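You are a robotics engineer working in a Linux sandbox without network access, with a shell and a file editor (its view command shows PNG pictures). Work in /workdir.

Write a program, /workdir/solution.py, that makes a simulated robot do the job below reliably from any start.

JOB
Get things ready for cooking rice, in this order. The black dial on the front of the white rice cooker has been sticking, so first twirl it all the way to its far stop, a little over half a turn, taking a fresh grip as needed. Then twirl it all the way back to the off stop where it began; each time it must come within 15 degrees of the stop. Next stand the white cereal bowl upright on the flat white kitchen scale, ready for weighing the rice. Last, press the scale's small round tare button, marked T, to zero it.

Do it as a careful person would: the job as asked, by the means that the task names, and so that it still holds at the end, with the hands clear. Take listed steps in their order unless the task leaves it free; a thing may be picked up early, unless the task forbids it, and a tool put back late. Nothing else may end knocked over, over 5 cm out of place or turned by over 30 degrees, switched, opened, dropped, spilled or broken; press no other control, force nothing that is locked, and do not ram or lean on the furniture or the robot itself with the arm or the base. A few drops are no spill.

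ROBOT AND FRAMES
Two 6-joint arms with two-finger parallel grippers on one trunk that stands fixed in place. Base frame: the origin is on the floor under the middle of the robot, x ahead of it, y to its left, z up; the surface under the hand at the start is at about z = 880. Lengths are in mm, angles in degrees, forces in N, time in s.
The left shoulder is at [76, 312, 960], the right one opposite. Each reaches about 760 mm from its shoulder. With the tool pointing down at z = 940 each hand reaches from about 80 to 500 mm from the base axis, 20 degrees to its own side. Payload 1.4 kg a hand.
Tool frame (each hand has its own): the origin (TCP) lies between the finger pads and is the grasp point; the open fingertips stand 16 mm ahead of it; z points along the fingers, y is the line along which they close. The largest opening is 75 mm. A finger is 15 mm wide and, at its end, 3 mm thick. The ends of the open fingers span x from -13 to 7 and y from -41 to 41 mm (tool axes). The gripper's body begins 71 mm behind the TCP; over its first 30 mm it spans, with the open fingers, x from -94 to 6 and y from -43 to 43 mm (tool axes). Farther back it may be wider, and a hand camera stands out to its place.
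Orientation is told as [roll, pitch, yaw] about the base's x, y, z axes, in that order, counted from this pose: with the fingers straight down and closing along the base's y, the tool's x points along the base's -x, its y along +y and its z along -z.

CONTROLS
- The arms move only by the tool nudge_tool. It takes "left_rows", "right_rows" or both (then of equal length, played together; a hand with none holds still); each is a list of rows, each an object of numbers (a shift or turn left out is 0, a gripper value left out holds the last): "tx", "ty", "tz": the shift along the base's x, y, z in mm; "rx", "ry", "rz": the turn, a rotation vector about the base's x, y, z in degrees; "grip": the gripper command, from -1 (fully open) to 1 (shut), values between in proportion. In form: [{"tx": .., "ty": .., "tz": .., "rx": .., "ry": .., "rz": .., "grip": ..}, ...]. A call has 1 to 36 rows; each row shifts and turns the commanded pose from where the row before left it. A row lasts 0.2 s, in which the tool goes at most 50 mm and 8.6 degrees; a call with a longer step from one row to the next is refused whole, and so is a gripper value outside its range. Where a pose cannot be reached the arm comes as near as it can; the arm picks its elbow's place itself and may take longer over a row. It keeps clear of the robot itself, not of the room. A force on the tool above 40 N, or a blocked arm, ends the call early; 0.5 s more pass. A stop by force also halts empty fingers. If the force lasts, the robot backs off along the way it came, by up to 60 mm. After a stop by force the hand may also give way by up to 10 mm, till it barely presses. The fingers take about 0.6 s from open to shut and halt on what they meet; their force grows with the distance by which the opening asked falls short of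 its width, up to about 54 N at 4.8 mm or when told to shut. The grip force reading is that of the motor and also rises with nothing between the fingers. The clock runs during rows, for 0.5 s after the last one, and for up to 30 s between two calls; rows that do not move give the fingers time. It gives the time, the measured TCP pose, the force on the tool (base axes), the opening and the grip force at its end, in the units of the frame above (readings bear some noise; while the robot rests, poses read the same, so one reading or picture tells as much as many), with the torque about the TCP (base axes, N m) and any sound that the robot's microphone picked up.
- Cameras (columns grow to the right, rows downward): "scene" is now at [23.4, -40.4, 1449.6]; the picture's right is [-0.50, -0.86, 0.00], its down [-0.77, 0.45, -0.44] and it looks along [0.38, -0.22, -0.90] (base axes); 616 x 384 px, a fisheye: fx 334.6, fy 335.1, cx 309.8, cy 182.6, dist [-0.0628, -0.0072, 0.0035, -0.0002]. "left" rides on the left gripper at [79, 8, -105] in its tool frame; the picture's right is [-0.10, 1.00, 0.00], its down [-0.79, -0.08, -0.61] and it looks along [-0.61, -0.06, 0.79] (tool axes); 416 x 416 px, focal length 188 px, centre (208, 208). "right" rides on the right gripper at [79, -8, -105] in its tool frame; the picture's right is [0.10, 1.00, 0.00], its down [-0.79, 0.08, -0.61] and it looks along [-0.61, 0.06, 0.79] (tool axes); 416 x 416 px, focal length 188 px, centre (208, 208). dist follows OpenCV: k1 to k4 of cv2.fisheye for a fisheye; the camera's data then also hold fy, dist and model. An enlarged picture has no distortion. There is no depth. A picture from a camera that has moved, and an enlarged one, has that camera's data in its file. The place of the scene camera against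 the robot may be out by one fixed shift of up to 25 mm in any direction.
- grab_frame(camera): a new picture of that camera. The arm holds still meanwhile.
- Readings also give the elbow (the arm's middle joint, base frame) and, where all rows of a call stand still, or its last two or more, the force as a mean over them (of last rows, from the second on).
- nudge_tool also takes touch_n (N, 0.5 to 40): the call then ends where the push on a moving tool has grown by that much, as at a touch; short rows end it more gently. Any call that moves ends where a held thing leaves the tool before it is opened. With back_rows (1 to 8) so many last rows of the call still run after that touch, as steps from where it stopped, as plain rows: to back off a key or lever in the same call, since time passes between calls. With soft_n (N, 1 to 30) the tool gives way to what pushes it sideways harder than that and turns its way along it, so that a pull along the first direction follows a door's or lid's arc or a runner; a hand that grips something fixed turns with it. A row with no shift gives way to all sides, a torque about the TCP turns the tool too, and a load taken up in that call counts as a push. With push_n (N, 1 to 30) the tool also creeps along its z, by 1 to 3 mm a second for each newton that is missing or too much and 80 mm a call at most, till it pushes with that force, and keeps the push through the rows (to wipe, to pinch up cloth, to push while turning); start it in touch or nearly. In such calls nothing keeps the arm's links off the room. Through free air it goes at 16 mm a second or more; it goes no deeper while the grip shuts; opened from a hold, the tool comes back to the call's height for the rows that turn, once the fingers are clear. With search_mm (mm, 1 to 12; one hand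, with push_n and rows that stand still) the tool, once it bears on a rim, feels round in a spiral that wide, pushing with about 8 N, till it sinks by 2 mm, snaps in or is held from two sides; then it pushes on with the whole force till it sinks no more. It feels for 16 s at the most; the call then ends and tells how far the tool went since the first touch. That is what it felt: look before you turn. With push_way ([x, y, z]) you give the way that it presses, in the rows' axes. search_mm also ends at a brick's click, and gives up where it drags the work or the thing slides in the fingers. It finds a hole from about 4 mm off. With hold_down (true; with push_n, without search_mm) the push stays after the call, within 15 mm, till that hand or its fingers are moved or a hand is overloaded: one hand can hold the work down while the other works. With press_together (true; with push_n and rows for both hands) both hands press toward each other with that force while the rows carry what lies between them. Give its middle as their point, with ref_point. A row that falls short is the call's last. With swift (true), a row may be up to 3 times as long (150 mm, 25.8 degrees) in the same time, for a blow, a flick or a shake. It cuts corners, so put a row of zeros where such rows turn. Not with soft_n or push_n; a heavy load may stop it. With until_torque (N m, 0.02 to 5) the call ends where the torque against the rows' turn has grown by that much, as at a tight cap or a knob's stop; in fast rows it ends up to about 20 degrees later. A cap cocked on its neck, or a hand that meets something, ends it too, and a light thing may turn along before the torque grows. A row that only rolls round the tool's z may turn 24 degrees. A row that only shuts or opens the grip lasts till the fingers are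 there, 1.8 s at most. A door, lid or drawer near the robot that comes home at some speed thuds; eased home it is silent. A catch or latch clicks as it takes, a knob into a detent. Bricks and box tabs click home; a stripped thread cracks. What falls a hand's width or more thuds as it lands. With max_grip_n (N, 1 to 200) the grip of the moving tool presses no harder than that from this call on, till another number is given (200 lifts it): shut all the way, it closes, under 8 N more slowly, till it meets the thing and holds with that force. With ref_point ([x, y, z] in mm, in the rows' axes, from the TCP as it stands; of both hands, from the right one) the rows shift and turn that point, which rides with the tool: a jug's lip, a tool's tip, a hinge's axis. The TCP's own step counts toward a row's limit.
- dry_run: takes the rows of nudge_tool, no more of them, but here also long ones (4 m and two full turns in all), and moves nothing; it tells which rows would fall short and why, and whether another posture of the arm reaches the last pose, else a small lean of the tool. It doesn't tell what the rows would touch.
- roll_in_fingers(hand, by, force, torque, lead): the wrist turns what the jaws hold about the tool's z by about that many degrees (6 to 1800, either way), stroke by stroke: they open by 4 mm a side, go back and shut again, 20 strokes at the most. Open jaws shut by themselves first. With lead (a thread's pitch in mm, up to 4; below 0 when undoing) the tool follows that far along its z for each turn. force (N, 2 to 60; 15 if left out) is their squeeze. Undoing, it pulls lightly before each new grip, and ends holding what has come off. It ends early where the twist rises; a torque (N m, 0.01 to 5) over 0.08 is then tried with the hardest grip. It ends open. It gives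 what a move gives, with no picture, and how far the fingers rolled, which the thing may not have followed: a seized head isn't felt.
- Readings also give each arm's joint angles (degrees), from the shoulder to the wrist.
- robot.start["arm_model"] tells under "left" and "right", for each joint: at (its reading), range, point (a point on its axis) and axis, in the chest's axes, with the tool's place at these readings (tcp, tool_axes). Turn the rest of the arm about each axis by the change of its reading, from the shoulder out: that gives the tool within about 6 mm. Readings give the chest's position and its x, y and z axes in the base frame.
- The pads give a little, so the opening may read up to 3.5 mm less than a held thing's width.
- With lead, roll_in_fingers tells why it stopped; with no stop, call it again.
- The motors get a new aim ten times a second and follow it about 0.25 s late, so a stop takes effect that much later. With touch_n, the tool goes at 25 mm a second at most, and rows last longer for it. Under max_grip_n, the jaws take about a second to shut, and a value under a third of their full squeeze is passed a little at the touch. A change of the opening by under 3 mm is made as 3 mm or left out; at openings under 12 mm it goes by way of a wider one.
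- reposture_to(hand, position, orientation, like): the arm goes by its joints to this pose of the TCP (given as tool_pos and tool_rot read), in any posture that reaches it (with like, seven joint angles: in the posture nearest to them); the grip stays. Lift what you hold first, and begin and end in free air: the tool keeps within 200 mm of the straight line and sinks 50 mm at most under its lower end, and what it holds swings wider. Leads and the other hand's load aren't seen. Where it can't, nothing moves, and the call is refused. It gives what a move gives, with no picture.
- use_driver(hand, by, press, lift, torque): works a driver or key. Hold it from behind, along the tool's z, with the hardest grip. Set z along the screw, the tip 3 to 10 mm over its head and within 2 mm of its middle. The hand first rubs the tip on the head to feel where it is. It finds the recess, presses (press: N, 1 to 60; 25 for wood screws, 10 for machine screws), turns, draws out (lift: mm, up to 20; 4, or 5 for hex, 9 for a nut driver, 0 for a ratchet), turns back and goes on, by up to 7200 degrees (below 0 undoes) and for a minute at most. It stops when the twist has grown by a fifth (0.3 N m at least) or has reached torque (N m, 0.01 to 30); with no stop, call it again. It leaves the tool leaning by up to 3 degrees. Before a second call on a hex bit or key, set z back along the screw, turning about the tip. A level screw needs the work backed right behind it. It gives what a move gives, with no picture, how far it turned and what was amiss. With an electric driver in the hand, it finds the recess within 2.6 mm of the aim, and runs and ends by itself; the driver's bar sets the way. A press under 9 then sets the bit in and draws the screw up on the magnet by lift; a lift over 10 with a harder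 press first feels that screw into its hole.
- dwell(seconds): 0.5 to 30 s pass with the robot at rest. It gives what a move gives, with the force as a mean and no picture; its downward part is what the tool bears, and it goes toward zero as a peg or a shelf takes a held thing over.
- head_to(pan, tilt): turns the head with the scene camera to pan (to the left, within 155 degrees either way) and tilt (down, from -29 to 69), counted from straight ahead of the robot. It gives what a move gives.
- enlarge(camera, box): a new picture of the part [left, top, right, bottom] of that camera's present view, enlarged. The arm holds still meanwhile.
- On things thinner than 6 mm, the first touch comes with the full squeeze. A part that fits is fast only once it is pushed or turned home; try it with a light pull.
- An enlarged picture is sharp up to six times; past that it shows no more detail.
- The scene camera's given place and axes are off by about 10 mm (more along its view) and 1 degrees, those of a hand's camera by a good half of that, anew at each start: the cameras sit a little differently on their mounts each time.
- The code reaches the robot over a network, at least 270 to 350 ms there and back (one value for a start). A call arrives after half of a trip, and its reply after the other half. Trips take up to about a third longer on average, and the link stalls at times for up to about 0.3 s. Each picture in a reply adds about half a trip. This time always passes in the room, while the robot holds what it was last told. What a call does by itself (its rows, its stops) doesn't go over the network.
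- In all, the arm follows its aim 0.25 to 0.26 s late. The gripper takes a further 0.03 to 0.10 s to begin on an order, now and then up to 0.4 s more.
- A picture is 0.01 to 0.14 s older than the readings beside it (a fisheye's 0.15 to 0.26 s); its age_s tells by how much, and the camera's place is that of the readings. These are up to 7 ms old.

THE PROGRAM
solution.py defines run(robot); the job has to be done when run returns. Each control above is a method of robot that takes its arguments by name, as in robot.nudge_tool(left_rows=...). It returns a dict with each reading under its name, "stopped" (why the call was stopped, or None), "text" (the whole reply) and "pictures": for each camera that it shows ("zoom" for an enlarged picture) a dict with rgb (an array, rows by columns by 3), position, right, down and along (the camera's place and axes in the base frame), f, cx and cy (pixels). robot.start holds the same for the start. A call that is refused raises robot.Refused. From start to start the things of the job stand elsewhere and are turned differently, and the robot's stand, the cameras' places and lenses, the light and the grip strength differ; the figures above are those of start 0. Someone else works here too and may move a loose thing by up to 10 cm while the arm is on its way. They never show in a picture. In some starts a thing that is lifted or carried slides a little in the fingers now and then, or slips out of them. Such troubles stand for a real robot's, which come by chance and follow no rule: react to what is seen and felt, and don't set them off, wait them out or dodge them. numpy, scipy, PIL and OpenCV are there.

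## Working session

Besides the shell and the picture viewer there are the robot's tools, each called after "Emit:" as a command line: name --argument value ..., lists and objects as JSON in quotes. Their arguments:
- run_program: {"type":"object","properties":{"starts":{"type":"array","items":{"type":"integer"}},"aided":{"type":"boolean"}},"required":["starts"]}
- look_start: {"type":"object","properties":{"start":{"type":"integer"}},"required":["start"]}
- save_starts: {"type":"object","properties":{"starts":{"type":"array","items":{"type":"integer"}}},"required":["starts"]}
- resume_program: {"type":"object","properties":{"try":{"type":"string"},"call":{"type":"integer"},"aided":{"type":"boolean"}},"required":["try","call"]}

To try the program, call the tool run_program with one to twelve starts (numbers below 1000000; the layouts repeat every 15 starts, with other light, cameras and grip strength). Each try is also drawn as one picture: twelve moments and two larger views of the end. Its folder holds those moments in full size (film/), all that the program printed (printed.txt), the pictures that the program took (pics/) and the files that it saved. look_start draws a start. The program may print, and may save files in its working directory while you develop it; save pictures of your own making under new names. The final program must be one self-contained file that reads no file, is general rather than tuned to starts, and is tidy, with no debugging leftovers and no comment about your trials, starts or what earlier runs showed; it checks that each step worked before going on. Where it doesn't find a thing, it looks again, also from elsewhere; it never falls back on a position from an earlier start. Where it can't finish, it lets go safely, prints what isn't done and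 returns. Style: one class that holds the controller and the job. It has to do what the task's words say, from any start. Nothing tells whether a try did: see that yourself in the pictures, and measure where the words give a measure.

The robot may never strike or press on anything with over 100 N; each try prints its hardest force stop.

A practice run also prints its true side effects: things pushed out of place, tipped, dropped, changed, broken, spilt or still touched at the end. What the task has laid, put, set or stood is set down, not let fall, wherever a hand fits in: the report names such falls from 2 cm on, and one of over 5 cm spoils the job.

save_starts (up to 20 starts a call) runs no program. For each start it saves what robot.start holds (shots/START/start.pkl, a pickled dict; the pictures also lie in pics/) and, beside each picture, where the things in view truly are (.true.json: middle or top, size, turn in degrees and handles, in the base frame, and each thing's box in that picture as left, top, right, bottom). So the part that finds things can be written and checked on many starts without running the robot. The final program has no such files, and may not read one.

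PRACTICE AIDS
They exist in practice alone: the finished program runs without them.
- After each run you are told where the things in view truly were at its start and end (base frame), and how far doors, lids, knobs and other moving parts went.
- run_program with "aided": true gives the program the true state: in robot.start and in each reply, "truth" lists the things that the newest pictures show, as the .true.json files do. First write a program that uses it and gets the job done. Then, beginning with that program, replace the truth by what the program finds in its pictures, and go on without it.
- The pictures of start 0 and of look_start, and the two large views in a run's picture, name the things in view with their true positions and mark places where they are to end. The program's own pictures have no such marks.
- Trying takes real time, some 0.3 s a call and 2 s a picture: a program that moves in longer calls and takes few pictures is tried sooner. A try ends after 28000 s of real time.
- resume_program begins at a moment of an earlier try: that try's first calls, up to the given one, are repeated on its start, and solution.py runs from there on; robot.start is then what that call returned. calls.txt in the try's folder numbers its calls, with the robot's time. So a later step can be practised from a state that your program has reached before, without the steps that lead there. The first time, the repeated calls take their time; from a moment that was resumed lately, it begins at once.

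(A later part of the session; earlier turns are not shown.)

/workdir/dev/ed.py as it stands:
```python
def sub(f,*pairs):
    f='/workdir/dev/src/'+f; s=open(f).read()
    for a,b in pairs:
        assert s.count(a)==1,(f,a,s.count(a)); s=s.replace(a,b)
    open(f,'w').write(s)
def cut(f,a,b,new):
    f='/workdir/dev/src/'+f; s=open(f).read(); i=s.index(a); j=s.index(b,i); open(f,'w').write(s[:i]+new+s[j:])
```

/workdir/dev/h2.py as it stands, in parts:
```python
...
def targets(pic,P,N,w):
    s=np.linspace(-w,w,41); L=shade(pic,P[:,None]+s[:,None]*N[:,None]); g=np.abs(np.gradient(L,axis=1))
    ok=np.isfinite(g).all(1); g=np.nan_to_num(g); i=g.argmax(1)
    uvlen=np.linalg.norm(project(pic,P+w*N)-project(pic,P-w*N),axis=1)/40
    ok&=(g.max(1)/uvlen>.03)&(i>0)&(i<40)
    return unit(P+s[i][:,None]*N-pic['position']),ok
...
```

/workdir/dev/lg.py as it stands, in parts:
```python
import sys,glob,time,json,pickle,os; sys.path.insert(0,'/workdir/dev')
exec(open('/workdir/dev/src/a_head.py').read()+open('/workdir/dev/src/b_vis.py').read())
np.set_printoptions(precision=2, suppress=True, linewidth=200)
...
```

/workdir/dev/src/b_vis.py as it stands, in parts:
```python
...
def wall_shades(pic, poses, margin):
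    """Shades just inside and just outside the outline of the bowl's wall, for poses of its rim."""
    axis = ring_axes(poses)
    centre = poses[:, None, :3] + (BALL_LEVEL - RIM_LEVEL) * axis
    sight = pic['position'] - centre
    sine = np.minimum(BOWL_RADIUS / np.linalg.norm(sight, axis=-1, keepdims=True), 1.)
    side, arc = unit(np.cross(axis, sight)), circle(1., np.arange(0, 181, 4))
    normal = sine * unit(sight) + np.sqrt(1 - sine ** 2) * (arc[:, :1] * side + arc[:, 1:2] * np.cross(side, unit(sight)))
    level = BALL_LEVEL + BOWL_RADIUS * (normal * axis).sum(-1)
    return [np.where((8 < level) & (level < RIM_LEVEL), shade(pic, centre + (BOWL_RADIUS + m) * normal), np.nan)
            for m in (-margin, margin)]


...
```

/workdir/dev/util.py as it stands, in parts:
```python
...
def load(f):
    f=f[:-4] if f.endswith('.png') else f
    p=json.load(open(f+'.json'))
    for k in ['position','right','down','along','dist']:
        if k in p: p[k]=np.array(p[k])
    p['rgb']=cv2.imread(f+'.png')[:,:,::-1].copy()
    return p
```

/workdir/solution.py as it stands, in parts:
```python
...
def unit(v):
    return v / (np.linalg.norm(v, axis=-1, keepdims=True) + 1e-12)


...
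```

```bash
cd /workdir && sed -n 1,330p dev/src/d_job.py
```

```text
    def survey(self):
        """Scale (button and yaw), bowl and dial in one head picture; None where unsure."""
        pic = self.picture('scene')
        scale, scale_fit = spot_scale(pic, COUNTER)
        level = scale[2] - BUTTON_HEIGHT if scale_fit > .55 else COUNTER
        (bowl, bowl_fit), (dial, dial_fit) = spot_bowl(pic, level), spot_dial(pic, level)
        on_scale = np.all(np.abs((bowl - scale[:3]) @ turn([0, 0, scale[3]]) - SCALE_MIDDLE)[:2] < SCALE_HALF)
        sight = bowl - pic['position']
        bowl = bowl + sight * (level + SCALE_HEIGHT * on_scale + RIM_LEVEL - bowl[2]) / sight[2]
        for place in (scale, bowl, dial):
            place[2] += COUNTER - level
        self.note('survey', scale, scale_fit, bowl, bowl_fit, dial, dial_fit)
        return {'scale': scale if scale_fit > .55 else None, 'bowl': bowl if bowl_fit > .57 else None,
                'dial': dial if dial_fit > .55 else None}

    def find(self, *names):
        """Look for these things, if need be again with the head and the hand elsewhere."""
        for view, hand in (((-10, 47), None), ((-25, 55), (250., -300., 1150.)), ((5, 42), (300., -150., 1200.)),
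                           ((-15, 38), (290., -315., 1050.))):
            if hand:
                self.stand_back(hand)
            if view != self.view:
                self.reading, self.view = self.robot.head_to(pan=view[0], tilt=view[1]), view
            seen = self.survey()
            missing = [name for name in names if seen[name] is None]
            if not missing:
                return [seen[name] for name in names]
        raise RuntimeError('could not find the ' + ' and the '.join(missing))

    # ---- dial ----

    def knob(self, back=0.):
        return self.dial - (10.5 + back) * self.frame[:, 2]

    def dial_pose(self, roll, back=0., above=0.):
        """Tool pose with the fingertips on either side of the round knob, or that far back from it."""
        lean = turn([roll, 0, 0]) @ turn([0, 0, -8]) @ turn([0, -75, 0]) @ FINGERS_DOWN
        axes = self.frame @ dial_frame(X).T @ lean
        return self.knob(back) + above * UP - axes @ PINCH, axes

    def dial_room(self, bowl):
        """How far the hand would stay from a bowl at this place while it works the dial."""
        poses = [self.dial_pose(ROLL_MIDDLE + side * STROKE / 2, back) for side in (-1, 0, 1) for back in (0, 25, 50)]
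        balls = np.array([place + HAND[:, :3] @ axes.T for place, axes in poses])
        beside = np.linalg.norm(balls[..., :2] - bowl[:2], axis=-1) - BOWL_RADIUS
        over = balls[..., 2] - COUNTER - RIM_LEVEL
        return (np.hypot(np.maximum(beside, 0), np.maximum(over, 0)) - HAND[:, 3]).min()

    def see_dial(self, doubt=12.):
        """Measure the plate and the pointer with the hand's camera; False if they do not show well."""
        pic = self.picture('right', (128, 90, 298, 260) if doubt < 20 else None)
        stages = [((doubt, doubt, 1.5 * doubt), (doubt / 12, doubt / 12, doubt / 4)), ((3, 3, 9), (1, 1, 3))]
        centre, quality = seek(lambda c: disc_score(pic, c, self.frame, PLATE_RADIUS, 2 + doubt / 20), self.dial,
                               sight_axes(pic, self.dial), stages)
        centre, axes, share = fit_plate(pic, centre, self.frame)
        frame = dial_frame(axes[:, 2])
        pointer, clarity = read_pointer(pic, centre, frame)
        self.note('dial', centre, quality, share, frame[:, 2] * 57.3, 'pointer', pointer, clarity)
        if quality < .45 or share < .35 or (doubt < 20 and clarity < .2):
            return False
        self.dial, self.frame, self.pointer = centre, frame, pointer
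        return True

    def approach_dial(self):
        """Bring the hand before the dial, first standing the bowl aside if it is in the way."""
        for _ in range(6):
            scale, bowl, self.dial = self.find('scale', 'bowl', 'dial')
            self.frame = dial_frame(X)
            self.note('room', self.dial_room(bowl))
            if self.dial_room(bowl) < 40:
                self.park_bowl(bowl, scale)
            else:
                self.travel(self.dial_pose(ROLL_MIDDLE, 120, 90), step=35., twist=7., gap=KNOB_GAP)
                bowl = self.survey()['bowl']
                if (bowl is None or self.dial_room(bowl) > 30) and self.see_dial(60.):
                    return
            self.stand_back()
        raise RuntimeError('could not get at the dial')

    def line_up(self, roll, back):
        """Centre the open fingers on the knob's axis by sight; this also reads the pointer."""
        self.travel(self.dial_pose(roll, back), step=12., twist=7., gap=KNOB_GAP)
        for attempt in range(8):
            if not self.see_dial():
                self.travel(self.dial_pose(roll, 50, 10), step=15.)
                self.see_dial(30.)
                self.travel(self.dial_pose(roll, max(back, 20)), step=12.)
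                continue
            place, axes = self.pose()
            miss = self.frame.T @ (self.knob(back) - place - axes @ PINCH)
            aside, allowed = np.hypot(*miss[:2]), 3 + attempt / 2
            self.note('miss', miss)
            if max(aside, abs(miss[2])) < allowed:
                return
            if allowed < aside < 10 and abs(miss[2]) < 10 and attempt % 3 < 2:
                self.trim(PINCH, self.knob(back))
            else:
                self.travel(self.dial_pose(roll, back), step=8.)
        raise RuntimeError('could not line up with the dial')

    def stroke(self, angle, force):
        """Pinch the knob, turn it about its axis and let go."""
        self.fingers(0, force)
        if self.gap() > 25:
            place, axes = self.pose()
            hub = place + axes @ PINCH
            turns = [turn(self.frame[:, 2] * a) for a in np.linspace(0, angle, 5)[1:]]
            self.glide(*[(hub + t @ (place - hub), t @ axes) for t in turns], free=False)
        self.note('turned', angle)
        self.fingers(KNOB_GAP)

    def twirl(self, stop, way):
        """Turn stroke by stroke until the pointer is at the stop and no longer follows the hand."""
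        roll, force = ROLL_MIDDLE - way * STROKE / 2, 25
        self.line_up(roll, 0)
        for _ in range(20):
            before = self.pointer
            angle = np.clip(way * (stop - before) + 10, 12, STROKE)
            self.stroke(way * angle, force)
            self.line_up(roll, 0)
            gained, left = way * (self.pointer - before), way * (stop - self.pointer)
            if left < 7 and gained < angle - 6:
                return
            if gained < angle / 2:
                force = min(force + 12, 50)
        raise RuntimeError('the dial did not reach its stop')

    def leave_dial(self):
        place, axes = self.pose()
        self.travel((place - 45 * self.frame[:, 2], axes), self.dial_pose(ROLL_MIDDLE, 120, 90))
        self.at_dial = False

    def reach_dial(self):
        if not self.at_dial:
            self.approach_dial()
            self.at_dial = True
            self.travel(self.dial_pose(ROLL_MIDDLE - STROKE / 2, 55, 15), step=20.)
            self.see_dial(18.)
            self.line_up(ROLL_MIDDLE - STROKE / 2, 20)

    def dial_to_far_stop(self):
        self.reach_dial()
        if self.off is None:
            self.off = self.pointer
        self.twirl(self.off + DIAL_TRAVEL, 1)

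    def dial_to_off(self):
        self.reach_dial()
        self.twirl(self.off, -1)
        self.leave_dial()
        self.stand_back()

    # ---- bowl ----

    def rim_pose(self, bowl, grip, above=0., back=0.):
        """Tool pose that pinches the rim of a bowl at this place (which may come with a lean).

        A grip is how far round the rim from the shoulder it lies (to the left, or below 0 to the right)
        and how far the tool tilts along the rim.
        """
        out = turn([0, 0, -grip[0]]) @ unit((self.pivots[0] - bowl[:3]) * [1, 1, 0])
        sin, cos = np.sin(np.radians(FINGER_LEAN)), np.cos(np.radians(FINGER_LEAN))
        along, across = -sin * out - cos * UP, np.sign(grip[0]) * (cos * out - sin * UP)
        axes = np.stack([np.cross(across, along), across, along], 1) @ turn([0, -grip[1], 0])
        depth = 9 + BOWL_RADIUS * ring_axes(bowl[None])[0, 0] @ out
        return bowl[:3] + (BOWL_RADIUS - 4) * out + (above - depth) * UP - back * axes[:, 2], axes

    def lookout_pose(self, bowl, grip):
        """Tool pose from which the hand's camera sees the whole bowl, as steeply as the arm's reach allows."""
        for tilt in np.linspace(min(grip[1], 32), grip[1], 4):
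            axes = self.rim_pose(bowl, (grip[0], tilt))[1]
            pose = bowl - 17 * UP - axes @ [35., 0., 120.], axes
            if self.comfort(pose) > 14:
                break
        return pose

    def short_of(self, goal, distance=OVERRUN):
        return goal + distance * unit((self.pivots[0] - goal) * [1, 1, 0])

    def plan_grips(self, bowl, goal, sides):
        """The comfort and the grips for lifting and setting down: of one side and tilt, as upright as may be."""
        def best(side, tilt, poses):
            grips = [(side * round_rim, tilt) for round_rim in (45, 30, 15)]
            return max(((min(14, *map(self.comfort, poses(grip))), grip) for grip in grips), key=lambda pair: pair[0])

        plans, aim = [], self.short_of(goal)
        for side in sides:
            for tilt in (35, 42, 50, 25, 56):
                lift = best(side, tilt, lambda g: (self.lookout_pose(bowl, g), self.rim_pose(bowl, g, CLEARANCE)))
                drop = best(side, tilt, lambda g: (self.rim_pose(aim, g), self.rim_pose(aim, g, CLEARANCE)))
                plans.append((min(lift[0], drop[0]), lift[1], drop[1]))
        plan = max(plans, key=lambda plan: plan[0])
        self.note('plan', bowl, goal, float(plan[0]), plan[1:])
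        return plan

    def grasp_bowl(self, bowl, grip):
        """Close in on the bowl by sight and pinch its rim; returns its place as the hand saw it, or None."""
        self.travel(self.lookout_pose(bowl, grip), step=35., twist=7., gap=RIM_GAP)
        bowl, quality = fit_bowl(self.picture('right'), bowl)
        self.note('bowl', bowl[:3], bowl[3:] * 57, quality)
        if quality < .55:
            return None
        if np.hypot(*bowl[3:]) < .13:
            bowl = self.level_by(bowl)
        self.travel(self.rim_pose(bowl, grip, 15, 60), step=20.)
        pic = self.picture('right')
        seen, again = seek(lambda c: bowl_score(pic, c, 1.6, darker=.6), bowl, np.eye(5)[:3],
                           [((24, 24, 10), (2, 2, 2)), ((3, 3, 3), (.5, .5, .5))])
        self.note('rim', seen, seen - bowl, again)
        if again < max(.55, quality - .2) or np.linalg.norm(seen - bowl) > 20:
            return None
        pinch = self.rim_pose(seen, grip)
        self.travel(self.rim_pose(seen, grip, 0, 35), pinch, step=12.)
        if np.linalg.norm(self.pose()[0] - pinch[0]) > 5:
            self.travel(pinch, step=8., free=False)
        if self.pose()[0][2] - pinch[0][2] > 8:
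            return None
        self.fingers(0)
        self.pinched, self.load_point = self.gap(), pinch[1].T @ (seen[:3] - 37 * UP - pinch[0])
        return seen[:3] if self.holding() else None

    def holding(self):
        return .8 < self.gap() < 25 and self.reading['right_grasp_force'] > 8

    def carry(self, bowl, grip, above, **options):
        """Bring the held bowl this high over a place; a narrower gap tells that it has slid and hangs lower."""
        pose = self.rim_pose(bowl, grip, above + (15 if self.gap() < self.pinched - 2.5 else 0))
        return self.glide(pose, **options) and self.holding()

    def set_down(self):
        """Let the surface take the bowl's weight, feel that it bears, and open the fingers."""
        self.bear(0.)
        for _ in range(6):
            place, axes = self.pose()
            self.glide((place - 12 * UP, axes), step=5., free=False)
            self.note('sank', place[2] - self.pose()[0][2])
            if place[2] - self.pose()[0][2] < 5:
                break
        self.fingers(RIM_GAP)

    def let_go(self):
        """Open the fingers and draw them up off the rim."""
        if self.holding():
            self.set_down()
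        elif self.gap() < RIM_GAP - 5:
            self.fingers(RIM_GAP)
        place, axes = self.pose()
        self.travel((place + 15 * UP - 55 * axes[:, 2], axes), step=15.)

    def move_bowl(self, bowl, goal, lift, drop):
        """One attempt to take the bowl, low over the counter, to another place."""
        seen = self.grasp_bowl(bowl, lift)
        if seen is not None:
            # The head and the hand disagree a little about places; by more only if the bowl has been moved.
            shift = seen - bowl if np.linalg.norm(seen - bowl) < 50 else np.zeros(3)
            aim = self.short_of(goal + shift)
            for _ in range(12):
                if self.comfort(self.rim_pose(aim, drop, CLEARANCE + 15)) < -12:
                    aim = self.short_of(aim, 3.)
            self.bear(BOWL_WEIGHT, 3)
            if (self.carry(seen, lift, CLEARANCE + max(aim[2] - seen[2], 0), step=10.)
                    and self.carry(aim, drop, CLEARANCE, step=15.)):
                self.carry(aim, drop, -2., step=6., free=False)
        self.let_go()

    def park_bowl(self, bowl, scale):
        """Stand the bowl on the counter beside the scale, as far as may be from the work at the dial."""
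        beside = SCALE_MIDDLE - (SCALE_HALF[1] + BOWL_RADIUS + 20) * Y
        spots = scale_points(scale[None], beside + np.linspace(15 - SCALE_HALF[0], 0, 7)[:, None] * X)[0]
        spot = np.r_[max(spots, key=self.dial_room)[:2], COUNTER + RIM_LEVEL]
        self.move_bowl(bowl, spot, *self.plan_grips(bowl, spot, (1, -1))[1:])

    def bowl_on_scale(self, allowed=22.):
        """Move the bowl until the head sees it on the middle of the pan; returns the scale's pose."""
        for attempt in range(7):
            scale, bowl = self.find('scale', 'bowl')
            goal = scale_points(scale[None], PAN[None])[0, 0] + RIM_LEVEL * UP
            self.note('off pan', bowl - goal)
            if np.linalg.norm((bowl - goal)[:2]) < max(allowed, 18 + 3 * attempt):
                return scale
            if attempt < 6:
                comfort, lift, drop = self.plan_grips(bowl, goal, (1,))
                if comfort < 3 and np.linalg.norm(bowl - goal) > 280:
                    self.park_bowl(bowl, scale)
                else:
                    self.move_bowl(bowl, goal, lift, drop)
                self.stand_back()
        raise RuntimeError('the bowl is not on the middle of the scale')

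    # ---- tare ----

    def button_pose(self, button, above):
        """Tool pose with the shut fingertips over the button, leaning away from the bowl."""
        out = button - self.pivots[0]
        axes = turn([0, 0, np.degrees(np.arctan2(out[1], out[0]))]) @ turn([0, -38, 0]) @ FINGERS_DOWN
        return button + above * UP - axes @ TIP, axes

    def see_button(self, button, doubt):
        """The top of the tare button by the hand's camera, or None."""
        pic = self.picture('right')
        button, _ = seek(lambda c: disc_score(pic, c, np.eye(3), BUTTON_RADIUS, 2.5), button,
                         sight_axes(pic, button), [((doubt, doubt, 16), (1.5, 1.5, 16))])
        pic = self.close_up('right', pic, button, 40)
        button, _ = seek(lambda c: button_score(pic, c, 1.5), button,
                         sight_axes(pic, button), [((4, 4, 42), (1, 1, 6))])
        ring, quality = fit_ring(button_score, pic, button, (1., .4), (.4, 3, .03))
        self.note('button', ring[:3], ring[3:] * 57, quality)
        return ring[:3] if quality > .35 else None

    def press_button(self, button, force):
        """One attempt to close in on the button by sight and press it."""
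        back = unit((self.pivots[0] - button) * [1, 1, 0])
        self.travel(self.button_pose(button + 45 * back, 100), step=35., twist=7., gap=0)
        button = self.see_button(button, 50.)
        for above in (40, 12):
            if button is None:
                return
            self.travel(self.button_pose(button, above), step=15.)
            button = self.see_button(button, 20.)
        if button is None:
            return
        self.glide(self.button_pose(button, -3), step=6., free=False)
        self.note('touch', self.pose()[0] + self.pose()[1] @ TIP - button)
        self.load_point = TIP
        self.bear(-force)
        self.note('press', self.pose()[0] + self.pose()[1] @ TIP - button)
        self.bear(0., 2)
        self.travel(self.button_pose(button + 10 * back, 50), step=20.)

    def shows_zero(self):
```

```bash
cd /workdir && sed -n '331,800p' dev/src/d_job.py
```

```text
        """Whether the display holds a single digit, where the bowl's weight takes three."""
        pic = self.picture('scene')
        scale, _ = spot_scale(pic, COUNTER)
        pic = self.close_up('scene', pic, scale_points(scale[None], DISPLAY[None] + 40 * X)[0, 0], 55)
        scale, _ = settle(lambda c: scale_score(pic, c, 1.5), scale, np.eye(4), np.ones(4))
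        width = digits_width(pic, scale)
        self.note('digits', width)
        return 20 < width < 37

    def tare(self):
        """Press, harder each time, until the scale shows zero with the bowl still on it."""
        scale = self.bowl_on_scale(allowed=42.)
        for force in (4., 7., 11., 16., 22.):
            self.press_button(scale[:3], force)
            self.stand_back()
            scale = self.bowl_on_scale(allowed=42.)
            if self.shows_zero():
                return
        raise RuntimeError('the scale does not show zero')

    # ---- the job ----

    def prepare(self):
        for place in ((290., -315., 1050.), (420., -280., 1060.), (350., -200., 1100.)):
            self.stand_back(place)
            self.fingers(RIM_GAP)
            if self.calibrate_hand_camera():
                return

    def withdraw(self):
        """After a failure: let go of whatever is held and take the hand away."""
        try:
            if self.at_dial:
                self.fingers(KNOB_GAP)
                self.leave_dial()
            elif self.holding():
                self.let_go()
            self.load = 0.
            self.stand_back()
        except (RuntimeError, self.robot.Refused) as error:
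            print(f'The hand could not be drawn back: {error}.')

    def attempt(self, step):
        """Do a step, beginning it anew after a failure; False if it fails three times."""
        for _ in range(3):
            try:
                step()
                return True
            except (RuntimeError, self.robot.Refused) as error:
                print(f'Trouble: {error}.')
                self.note('TROUBLE', error)
                self.withdraw()
        return False

    def run(self):
        steps = [('getting the hand ready', self.prepare),
                 ('turning the dial to its far stop', self.dial_to_far_stop),
                 ('turning the dial back to off', self.dial_to_off),
                 ('standing the bowl on the scale', self.bowl_on_scale),
                 ('pressing tare', self.tare)]
        for k, (_, step) in enumerate(steps):
            if not self.attempt(step):
                print(f"Not done: {', '.join(name for name, _ in steps[k:])}.")
                return
        print('The job is done.')


def run(robot):
    RiceJob(robot).run()
```

```bash
cd /workdir && cat > dev/mkfinal.sh <<'EOF'
cd /workdir; cat dev/src/[a-y]_*.py | grep -v '^ *self\.note(' > solution.py; python3 -m py_compile solution.py
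EOF
sh dev/mkfinal.sh; grep -n 'note' solution.py; awk 'length>120{print FILENAME": "FNR": "length}' solution.py; python3 -m pyflakes solution.py 2>&1 | head; python3 - <<'EOF'
import ast,re
s=open('/workdir/solution.py').read()
t=ast.parse(s)
names=[n.name for n in ast.walk(t) if isinstance(n,ast.FunctionDef)]
for n in t.body:
    if isinstance(n,ast.Assign):
        for x in ast.walk(n.targets[0]):
            if isinstance(x,ast.Name): names.append(x.id)
for n in names:
    if len(re.findall(r'\b'+n+r'\b',s))<2: print('unused',n)
for f in ast.walk(t):
    if isinstance(f,ast.FunctionDef):
        st={x.id for x in ast.walk(f) if isinstance(x,ast.Name) and isinstance(x.ctx,ast.Store)}|{a.arg for a in f.args.args}
        ld={x.id for x in ast.walk(f) if isinstance(x,ast.Name) and isinstance(x.ctx,ast.Load)}
        if st-ld-{'_'}: print(f.name,st-ld)
EOF
wc -l solution.py; grep -n -B3 -A3 'def survey' solution.py
```

```text
solution.py: 135: 122
python3.13: No module named pyflakes
unused __init__
900 solution.py
514-            self.camera_shift += axes.T @ shift
515-        return quality > .4
516-
517:    def survey(self):
518-        """Scale (button and yaw), bowl and dial in one head picture; None where unsure."""
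519-        pic = self.picture('scene')
520-        scale, scale_fit = spot_scale(pic, COUNTER)
```

```bash
cd /workdir && python3 - <<'EOF'
exec(open('/workdir/dev/ed.py').read())
sub('b_vis.py',("""    normal = sine * unit(sight) + np.sqrt(1 - sine ** 2) * (arc[:, :1] * side + arc[:, 1:2] * np.cross(side, unit(sight)))
""","""    spokes = arc[:, :1] * side + arc[:, 1:2] * np.cross(side, unit(sight))
    normal = sine * unit(sight) + np.sqrt(1 - sine ** 2) * spokes
"""))
EOF
sh dev/mkfinal.sh; awk 'length>120' solution.py; md5sum solution.py; cp solution.py dev/final_a.py
```

```text
68f38356485e33e22d1adcf478e82533  solution.py
```

Emit:
run_program --starts '[105,106,107,108,109,110,111,112]'

```text
start 105: the program ran to its end; ended at 287 s after 160 calls; force stops 0; side effects: none; picture: runs/017_start105/film.png
truly, at the start (base frame, mm): rice cooker heat dial middle [743.0, -250.0, 932.0], turned to 210.0 degrees (shut 210.0, open 0.0); cereal bowl middle [394.0, -143.0, 914.0], turned 67.0 degrees; kitchen scale pan top [548.0, 90.0, 898.0], turned -90.0 degrees; kitchen scale tare button middle [444.0, 35.0, 899.0], slid to -0.0 (shut 0.0, open 2.0); potato middle [430.0, 530.0, 906.0], turned -90.0 degrees; peeled garlic clove middle [430.0, 649.0, 885.0], turned -90.0 degrees; tomato middle [429.0, 749.0, 906.0]; rice cooker lid middle [873.0, -250.0, 1095.0], turned -90.0 degrees; rice cooker middle [873.0, -250.0, 975.0], turned -90.0 degrees; kitchen scale middle [530.0, 90.0, 889.0], turned -90.0 degrees
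truly, at the end (base frame, mm): rice cooker heat dial middle [761.0, -223.0, 932.0], turned to 210.0 degrees (shut 210.0, open 0.0); cereal bowl middle [544.0, 78.0, 932.0], turned 82.0 degrees; kitchen scale pan top [548.0, 90.0, 898.0], turned -90.0 degrees; kitchen scale tare button middle [444.0, 35.0, 899.0], slid to -0.0 (shut 0.0, open 2.0); potato middle [430.0, 530.0, 906.0], turned -90.0 degrees; peeled garlic clove middle [430.0, 649.0, 885.0], turned -90.0 degrees; tomato middle [429.0, 749.0, 906.0]
truly, parts that move: rice cooker heat dial turns from 210 (shut) to 0 (open) degrees: 210 at the start, -0 to 210 on the way, 210 at the end; kitchen scale tare button slides from 0 (shut) to 2 (open) mm: -0 at the start, -0 to 2 on the way, -0 at the end; dial turns from 0 (shut) to 355 (open) degrees: 0 at the start, 0 to 0 on the way, 0 at the end
The job is done.

start 106: the program ran to its end; ended at 283 s after 151 calls; force stops 0; side effects: none; picture: runs/017_start106/film.png
truly, at the start (base frame, mm): rice cooker heat dial middle [743.0, -250.0, 932.0], turned to 210.0 degrees (shut 210.0, open 0.0); cereal bowl middle [524.0, -192.0, 914.0], turned -132.0 degrees; kitchen scale pan top [548.0, 90.0, 898.0], turned -90.0 degrees; kitchen scale tare button middle [444.0, 35.0, 899.0], slid to -0.0 (shut 0.0, open 2.0); potato middle [430.0, 530.0, 906.0], turned -90.0 degrees; kitchen scale middle [530.0, 90.0, 889.0], turned -90.0 degrees; rice cooker lid middle [873.0, -250.0, 1095.0], turned -90.0 degrees; rice cooker middle [873.0, -250.0, 975.0], turned -90.0 degrees; peeled garlic clove middle [430.0, 649.0, 885.0], turned -90.0 degrees
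truly, at the end (base frame, mm): rice cooker heat dial middle [743.0, -250.0, 932.0], turned to 210.0 degrees (shut 210.0, open 0.0); cereal bowl middle [550.0, 93.0, 932.0], turned -99.0 degrees; kitchen scale pan top [548.0, 90.0, 898.0], turned -90.0 degrees; kitchen scale tare button middle [444.0, 35.0, 899.0], slid to -0.0 (shut 0.0, open 2.0); potato middle [430.0, 530.0, 906.0], turned -90.0 degrees; kitchen scale middle [530.0, 90.0, 889.0], turned -90.0 degrees; peeled garlic clove middle [430.0, 649.0, 885.0], turned -90.0 degrees
truly, parts that move: rice cooker heat dial turns from 210 (shut) to 0 (open) degrees: 210 at the start, -0 to 210 on the way, 210 at the end; kitchen scale tare button slides from 0 (shut) to 2 (open) mm: -0 at the start, -0 to 2 on the way, -0 at the end; dial turns from 0 (shut) to 355 (open) degrees: 0 at the start, 0 to 0 on the way, 0 at the end
The job is done.

start 107: the program ran to its end; ended at 298 s after 155 calls; force stops 0; side effects: none; picture: runs/017_start107/film.png
truly, at the start (base frame, mm): rice cooker heat dial middle [743.0, -250.0, 932.0], turned to 210.0 degrees (shut 210.0, open 0.0); cereal bowl middle [510.0, -214.0, 914.0], turned 34.0 degrees; kitchen scale pan top [548.0, 90.0, 898.0], turned -90.0 degrees; kitchen scale tare button middle [444.0, 35.0, 899.0], slid to -0.0 (shut 0.0, open 2.0); potato middle [430.0, 530.0, 906.0], turned -90.0 degrees; peeled garlic clove middle [430.0, 649.0, 885.0], turned -90.0 degrees; tomato middle [429.0, 749.0, 906.0]; rice cooker lid middle [873.0, -250.0, 1095.0], turned -90.0 degrees; rice cooker middle [873.0, -250.0, 975.0], turned -90.0 degrees; kitchen scale middle [530.0, 90.0, 889.0], turned -90.0 degrees
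truly, at the end (base frame, mm): rice cooker heat dial middle [743.0, -250.0, 932.0], turned to 210.0 degrees (shut 210.0, open 0.0); cereal bowl middle [548.0, 86.0, 932.0], turned 65.0 degrees; kitchen scale pan top [548.0, 90.0, 898.0], turned -90.0 degrees; kitchen scale tare button middle [444.0, 35.0, 899.0], slid to -0.0 (shut 0.0, open 2.0); potato middle [430.0, 530.0, 906.0], turned -90.0 degrees; peeled garlic clove middle [430.0, 649.0, 885.0], turned -90.0 degrees; tomato middle [429.0, 749.0, 906.0]
truly, parts that move: rice cooker heat dial turns from 210 (shut) to 0 (open) degrees: 210 at the start, -0 to 210 on the way, 210 at the end; kitchen scale tare button slides from 0 (shut) to 2 (open) mm: -0 at the start, -0 to 2 on the way, -0 at the end; dial turns from 0 (shut) to 355 (open) degrees: 0 at the start, 0 to 0 on the way, 0 at the end
The job is done.

start 108: the program ran to its end; ended at 313 s after 162 calls; force stops 0; side effects: none; picture: runs/017_start108/film.png
truly, at the start (base frame, mm): rice cooker heat dial middle [743.0, -250.0, 932.0], turned to 210.0 degrees (shut 210.0, open 0.0); cereal bowl middle [548.0, -93.0, 914.0], turned -98.0 degrees; kitchen scale pan top [548.0, 90.0, 898.0], turned -90.0 degrees; kitchen scale tare button middle [444.0, 35.0, 899.0], slid to -0.0 (shut 0.0, open 2.0); potato middle [430.0, 530.0, 906.0], turned -90.0 degrees; kitchen scale middle [530.0, 90.0, 889.0], turned -90.0 degrees; rice cooker lid middle [873.0, -250.0, 1095.0], turned -90.0 degrees; rice cooker middle [873.0, -250.0, 975.0], turned -90.0 degrees; peeled garlic clove middle [430.0, 649.0, 885.0], turned -90.0 degrees
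truly, at the end (base frame, mm): rice cooker heat dial middle [743.0, -250.0, 932.0], turned to 210.0 degrees (shut 210.0, open 0.0); cereal bowl middle [541.0, 90.0, 932.0], turned -72.0 degrees; kitchen scale pan top [548.0, 90.0, 898.0], turned -90.0 degrees; kitchen scale tare button middle [444.0, 35.0, 899.0], slid to -0.0 (shut 0.0, open 2.0); potato middle [430.0, 530.0, 906.0], turned -90.0 degrees; kitchen scale middle [530.0, 90.0, 889.0], turned -90.0 degrees; peeled garlic clove middle [430.0, 649.0, 885.0], turned -90.0 degrees
truly, parts that move: rice cooker heat dial turns from 210 (shut) to 0 (open) degrees: 210 at the start, -0 to 210 on the way, 210 at the end; kitchen scale tare button slides from 0 (shut) to 2 (open) mm: -0 at the start, -0 to 2 on the way, -0 at the end; dial turns from 0 (shut) to 355 (open) degrees: 0 at the start, 0 to 0 on the way, 0 at the end
The job is done.

start 109: the program ran to its end; ended at 294 s after 153 calls; force stops 0; side effects: none; picture: runs/017_start109/film.png
truly, at the start (base frame, mm): rice cooker heat dial middle [743.0, -250.0, 932.0], turned to 210.0 degrees (shut 210.0, open 0.0); cereal bowl middle [551.0, -143.0, 914.0], turned -122.0 degrees; kitchen scale pan top [548.0, 90.0, 898.0], turned -90.0 degrees; kitchen scale tare button middle [444.0, 35.0, 899.0], slid to -0.0 (shut 0.0, open 2.0); potato middle [430.0, 530.0, 906.0], turned -90.0 degrees; peeled garlic clove middle [430.0, 649.0, 885.0], turned -90.0 degrees; tomato middle [429.0, 749.0, 906.0]; rice cooker lid middle [873.0, -250.0, 1095.0], turned -90.0 degrees; rice cooker middle [873.0, -250.0, 975.0], turned -90.0 degrees; kitchen scale middle [530.0, 90.0, 889.0], turned -90.0 degrees; tomato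 middle [430.0, 851.0, 906.0]
truly, at the end (base frame, mm): rice cooker heat dial middle [743.0, -250.0, 932.0], turned to 210.0 degrees (shut 210.0, open 0.0); cereal bowl middle [547.0, 81.0, 932.0], turned -96.0 degrees; kitchen scale pan top [548.0, 90.0, 898.0], turned -90.0 degrees; kitchen scale tare button middle [444.0, 35.0, 899.0], slid to -0.0 (shut 0.0, open 2.0); potato middle [430.0, 530.0, 906.0], turned -90.0 degrees; peeled garlic clove middle [430.0, 649.0, 885.0], turned -90.0 degrees; tomato middle [429.0, 749.0, 906.0]; tomato middle [430.0, 851.0, 906.0]
truly, parts that move: rice cooker heat dial turns from 210 (shut) to 0 (open) degrees: 210 at the start, -0 to 210 on the way, 210 at the end; kitchen scale tare button slides from 0 (shut) to 2 (open) mm: -0 at the start, -0 to 2 on the way, -0 at the end; dial turns from 0 (shut) to 355 (open) degrees: 0 at the start, 0 to 0 on the way, 0 at the end
The job is done.

start 110: the program ran to its end; ended at 261 s after 139 calls; force stops 0; side effects: none; picture: runs/017_start110/film.png
truly, at the start (base frame, mm): rice cooker heat dial middle [743.0, -250.0, 932.0], turned to 210.0 degrees (shut 210.0, open 0.0); cereal bowl middle [435.0, -111.0, 914.0], turned -30.0 degrees; kitchen scale pan top [548.0, 90.0, 898.0], turned -90.0 degrees; kitchen scale tare button middle [444.0, 35.0, 899.0], slid to -0.0 (shut 0.0, open 2.0); potato middle [430.0, 530.0, 906.0], turned -90.0 degrees; peeled garlic clove middle [430.0, 649.0, 885.0], turned -90.0 degrees; tomato middle [429.0, 749.0, 906.0]; rice cooker lid middle [873.0, -250.0, 1095.0], turned -90.0 degrees; rice cooker middle [873.0, -250.0, 975.0], turned -90.0 degrees; kitchen scale middle [530.0, 90.0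, 889.0], turned -90.0 degrees; tomato middle [430.0, 851.0, 906.0]
truly, at the end (base frame, mm): rice cooker heat dial middle [743.0, -250.0, 932.0], turned to 209.9 degrees (shut 210.0, open 0.0); cereal bowl middle [544.0, 81.0, 932.0], turned -16.0 degrees; kitchen scale pan top [548.0, 90.0, 898.0], turned -90.0 degrees; kitchen scale tare button middle [444.0, 35.0, 899.0], slid to -0.0 (shut 0.0, open 2.0); potato middle [430.0, 530.0, 906.0], turned -90.0 degrees; peeled garlic clove middle [430.0, 649.0, 885.0], turned -90.0 degrees; tomato middle [429.0, 749.0, 906.0]
truly, parts that move: rice cooker heat dial turns from 210 (shut) to 0 (open) degrees: 210 at the start, -0 to 210 on the way, 209.9 at the end; kitchen scale tare button slides from 0 (shut) to 2 (open) mm: -0 at the start, -0 to 2 on the way, -0 at the end; dial turns from 0 (shut) to 355 (open) degrees: 0 at the start, 0 to 0 on the way, 0 at the end
The job is done.

start 111: the program ran to its end; ended at 313 s after 171 calls; force stops 0; side effects: none; picture: runs/017_start111/film.png
truly, at the start (base frame, mm): rice cooker heat dial middle [793.0, -250.0, 932.0], turned to 210.0 degrees (shut 210.0, open 0.0); cereal bowl middle [570.0, -168.0, 914.0], turned 137.0 degrees; kitchen scale pan top [598.0, 90.0, 898.0], turned -90.0 degrees; kitchen scale tare button middle [494.0, 35.0, 899.0], slid to -0.0 (shut 0.0, open 2.0); potato middle [480.0, 530.0, 906.0], turned -90.0 degrees; kitchen scale middle [580.0, 90.0, 889.0], turned -90.0 degrees; pot cupboard left door middle [378.0, 356.0, 457.0], turned to 0.0 degrees (shut 0.0, open 105.0)
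truly, at the end (base frame, mm): rice cooker heat dial middle [793.0, -250.0, 932.0], turned to 210.0 degrees (shut 210.0, open 0.0); cereal bowl middle [596.0, 84.0, 932.0], turned 162.0 degrees; kitchen scale pan top [598.0, 90.0, 898.0], turned -90.0 degrees; kitchen scale tare button middle [494.0, 35.0, 899.0], slid to -0.0 (shut 0.0, open 2.0); potato middle [480.0, 530.0, 906.0], turned -90.0 degrees; kitchen scale middle [580.0, 90.0, 889.0], turned -90.0 degrees; pot cupboard left door middle [378.0, 356.0, 457.0], turned to 0.0 degrees (shut 0.0, open 105.0)
truly, parts that move: rice cooker heat dial turns from 210 (shut) to 0 (open) degrees: 210 at the start, -0 to 210 on the way, 210 at the end; kitchen scale tare button slides from 0 (shut) to 2 (open) mm: -0 at the start, -0 to 2 on the way, -0 at the end; pot cupboard left door turns from 0 (shut) to 105 (open) degrees: 0 at the start, 0 to 0 on the way, 0 at the end; dial turns from 0 (shut) to 355 (open) degrees: 0 at the start, 0 to 0 on the way, 0 at the end
The job is done.

start 112: the program ran to its end; ended at 300 s after 157 calls; force stops 0; side effects: none; picture: runs/017_start112/film.png
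truly, at the start (base frame, mm): rice cooker heat dial middle [793.0, -250.0, 932.0], turned to 210.0 degrees (shut 210.0, open 0.0); cereal bowl middle [560.0, -153.0, 914.0], turned 33.0 degrees; kitchen scale pan top [598.0, 90.0, 898.0], turned -90.0 degrees; kitchen scale tare button middle [494.0, 35.0, 899.0], slid to -0.0 (shut 0.0, open 2.0); potato middle [480.0, 530.0, 906.0], turned -90.0 degrees; kitchen scale middle [580.0, 90.0, 889.0], turned -90.0 degrees; pot cupboard left door middle [378.0, 356.0, 457.0], turned to 0.0 degrees (shut 0.0, open 105.0)
truly, at the end (base frame, mm): rice cooker heat dial middle [793.0, -250.0, 932.0], turned to 210.0 degrees (shut 210.0, open 0.0); cereal bowl middle [594.0, 79.0, 932.0], turned 51.0 degrees; kitchen scale pan top [598.0, 90.0, 898.0], turned -90.0 degrees; kitchen scale tare button middle [494.0, 35.0, 899.0], slid to -0.0 (shut 0.0, open 2.0); potato middle [480.0, 530.0, 906.0], turned -90.0 degrees; kitchen scale middle [580.0, 90.0, 889.0], turned -90.0 degrees; pot cupboard left door middle [378.0, 356.0, 457.0], turned to 0.0 degrees (shut 0.0, open 105.0)
truly, parts that move: rice cooker heat dial turns from 210 (shut) to 0 (open) degrees: 210 at the start, -0 to 210 on the way, 210 at the end; kitchen scale tare button slides from 0 (shut) to 2 (open) mm: -0 at the start, -0 to 2 on the way, -0 at the end; pot cupboard left door turns from 0 (shut) to 105 (open) degrees: 0 at the start, 0 to 0 on the way, 0 at the end; dial turns from 0 (shut) to 355 (open) degrees: 0 at the start, 0 to 0 on the way, 0 at the end
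The job is done.
```

View /workdir/runs/017_start105/film.png

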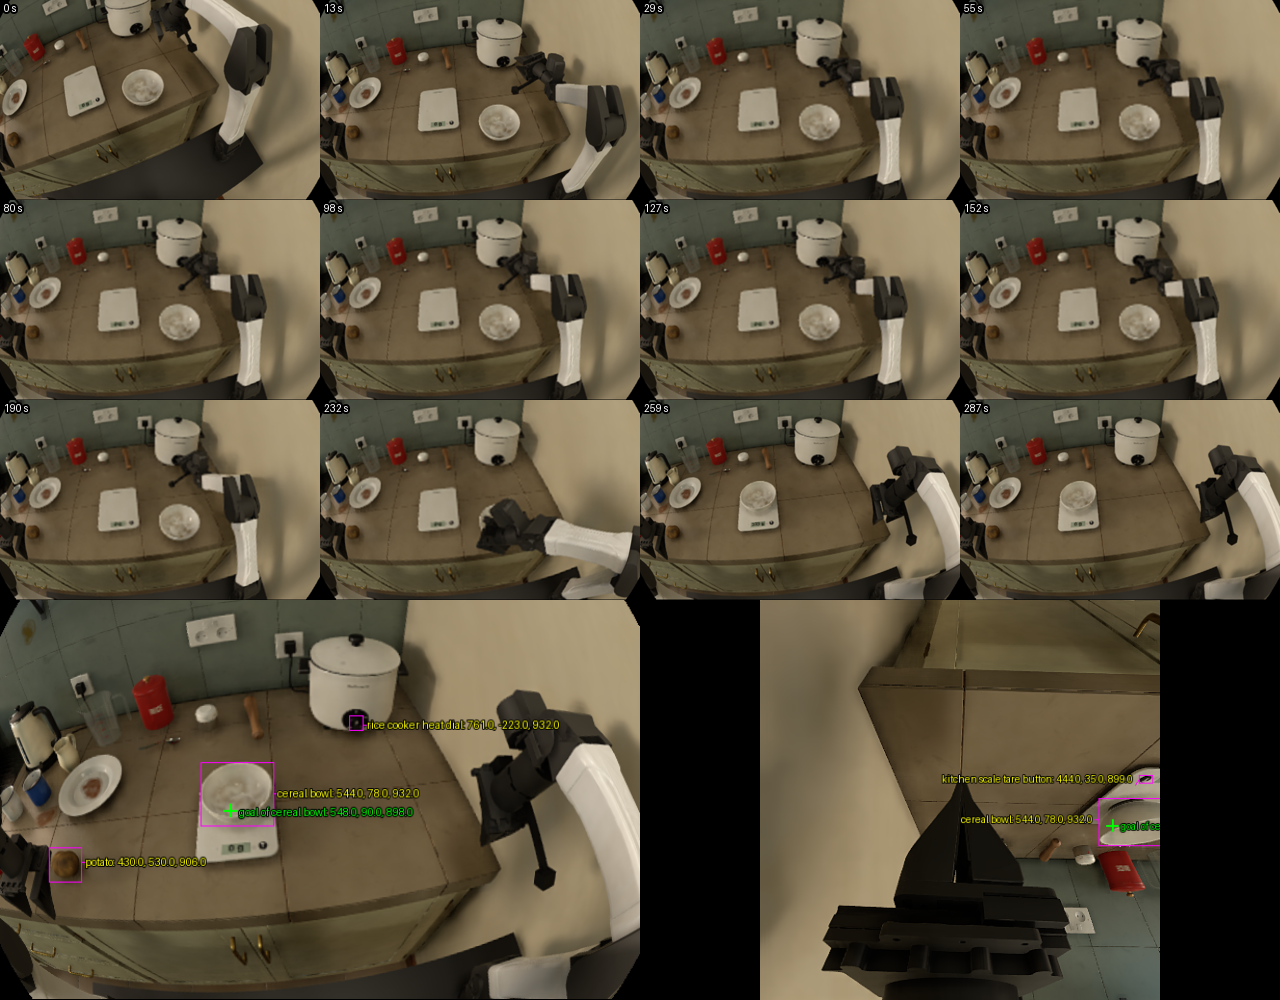

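```bash
cd /workdir/runs/017_start105 && ls . film; ls pics | grep png | tr '\n' ' '; cut -c1-150 calls.txt | head -30; cat printed.txt
```

```text
.:
calls.txt
film
film.png
pics
printed.txt
solution.py

film:
00_0s.png
01_13s.png
02_29s.png
03_55s.png
04_80s.png
05_98s.png
06_127s.png
07_152s.png
08_190s.png
09_232s.png
10_259s.png
11_287s.png
000_left.png 000_right.png 000_scene.png 003_zoom.png 006_scene.png 009_scene.png 010_right.png 013_zoom.png 015_zoom.png 017_zoom.png 024_zoom.png 030_zoom.png 037_zoom.png 043_zoom.png 050_zoom.png 056_zoom.png 063_zoom.png 069_zoom.png 076_zoom.png 078_zoom.png 084_zoom.png 086_zoom.png 093_zoom.png 095_zoom.png 097_zoom.png 100_right.png 102_zoom.png 104_zoom.png 110_zoom.png 116_zoom.png 122_zoom.png 128_zoom.png 134_zoom.png 140_zoom.png 146_zoom.png 151_zoom.png 155_scene.png 157_right.png 159_right.png 173_scene.png 174_scene.png 176_right.png 177_zoom.png 179_right.png 180_zoom.png 182_right.png 183_zoom.png 190_scene.png 191_scene.png 192_zoom.png 1 2.5 s nudge_tool
2 3.9 s nudge_tool
3 4.1 s enlarge
4 6.1 s head_to
5 6.3 s grab_frame
6 12.3 s nudge_tool
7 12.6 s grab_frame
8 14.8 s grab_frame
9 17.6 s nudge_tool
10 17.9 s enlarge
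11 20.3 s nudge_tool
12 20.6 s enlarge
13 22.6 s nudge_tool
14 22.9 s enlarge
15 25.1 s nudge_tool
16 27.9 s nudge_tool
17 29.2 s nudge_tool
18 31.4 s nudge_tool
19 31.7 s enlarge
20 33.9 s nudge_tool
21 36.7 s nudge_tool
22 38.1 s nudge_tool
23 40.5 s nudge_tool
24 40.8 s enlarge
25 43.0 s nudge_tool
26 45.7 s nudge_tool
27 47.1 s nudge_tool
28 49.3 s nudge_tool
29 49.6 s enlarge
30 52.3 s nudge_tool
The job is done.
```

```bash
cd /workdir/runs/017_start105 && python3 - <<'EOF'
from PIL import Image, ImageDraw
import glob
fs=['pics/006_scene.png','pics/009_scene.png']+sorted(glob.glob('film/*.png'))[1:10]+['pics/155_scene.png']
W=Image.new('RGB',(4*390,3*330))
for i,f in enumerate(fs):
    im=Image.open(f).convert('RGB').resize((616,384)).crop((280,20,410,130)).resize((390,330),Image.BICUBIC)
    d=ImageDraw.Draw(im); d.text((3,3),f,fill='yellow'); d.line((60,0,60,330),fill='red'); d.line((0,66,390,66),fill='red')
    W.paste(im,(i%4*390,i//4*330))
W.save('/workdir/dev/t.png')
EOF
sed -n '70,105p' calls.txt | tr '\n' ';'
```

```text
70 123.2 s nudge_tool;71 124.6 s nudge_tool;72 127.0 s nudge_tool;73 127.2 s enlarge;74 129.4 s nudge_tool;75 129.7 s enlarge;76 131.9 s nudge_tool;77 132.2 s enlarge;78 134.8 s nudge_tool;79 135.1 s grab_frame;80 137.5 s nudge_tool;81 137.8 s enlarge;82 140.0 s nudge_tool;83 140.3 s enlarge;84 142.5 s nudge_tool;85 145.2 s nudge_tool;86 146.6 s nudge_tool;87 149.0 s nudge_tool;88 149.3 s enlarge;89 151.5 s nudge_tool;90 154.3 s nudge_tool;91 155.7 s nudge_tool;92 158.1 s nudge_tool;93 158.3 s enlarge;94 160.5 s nudge_tool;95 163.3 s nudge_tool;96 164.7 s nudge_tool;97 167.1 s nudge_tool;98 167.4 s enlarge;99 169.6 s nudge_tool;100 172.4 s nudge_tool;101 173.7 s nudge_tool;102 176.1 s nudge_tool;103 176.4 s enlarge;104 178.6 s nudge_tool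;105 181.4 s nudge_tool;
```

View /workdir/dev/t.png

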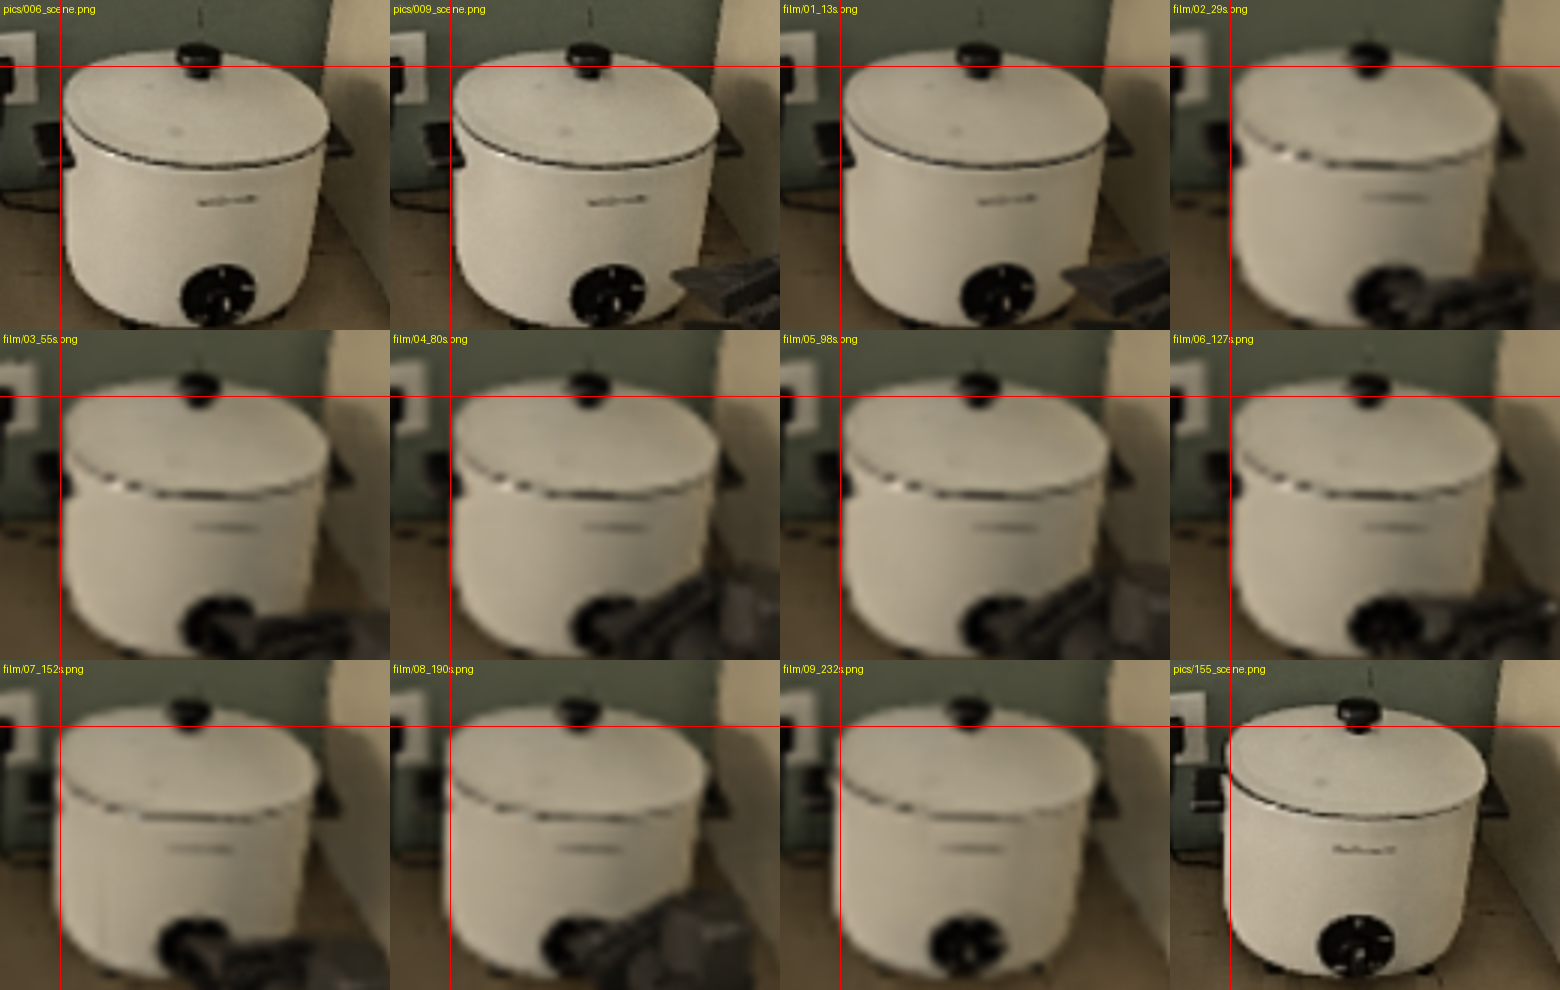

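```bash
cd /workdir/runs/017_start105 && python3 - <<'EOF'
from PIL import Image, ImageDraw
import glob,json
fs=['069_zoom','076_zoom','078_zoom','084_zoom','086_zoom','093_zoom','095_zoom','097_zoom','100_right','102_zoom','104_zoom','110_zoom']
W=Image.new('RGB',(4*390,3*390))
for i,f in enumerate(fs):
    im=Image.open('pics/'+f+'.png').convert('RGB').resize((390,390),Image.BICUBIC)
    d=ImageDraw.Draw(im); d.text((3,3),f,fill='yellow')
    W.paste(im,(i%4*390,i//4*390))
    j=json.load(open('pics/'+f+'.json')); print(f,j.get('position'),j.get('along'))
W.save('/workdir/dev/t.png')
EOF
```

```text
069_zoom [617.0, -204.2, 901.5] [0.9337, -0.3339, 0.1293]
076_zoom [615.8, -204.8, 899.6] [0.9381, -0.3251, 0.1192]
078_zoom [616.5, -202.2, 926.2] [0.9296, -0.3617, -0.0711]
084_zoom [617.6, -205.7, 921.2] [0.9256, -0.3705, -0.0783]
086_zoom [615.5, -204.2, 924.4] [0.9339, -0.3511, -0.0671]
093_zoom [618.0, -212.7, 939.4] [0.928, -0.3682, -0.0566]
095_zoom [618.9, -212.5, 938.0] [0.928, -0.3688, -0.0535]
097_zoom [634.0, -182.5, 919.8] [0.9002, -0.429, -0.0748]
100_right [575.3, -191.2, 919.1] [0.9082, -0.4011, -0.1199]
102_zoom [616.9, -177.4, 924.2] [0.9084, -0.4123, -0.0695]
104_zoom [638.3, -169.3, 923.3] [0.8914, -0.4478, -0.0698]
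110_zoom [639.3, -166.1, 922.4] [0.8816, -0.4672, -0.0681]
```

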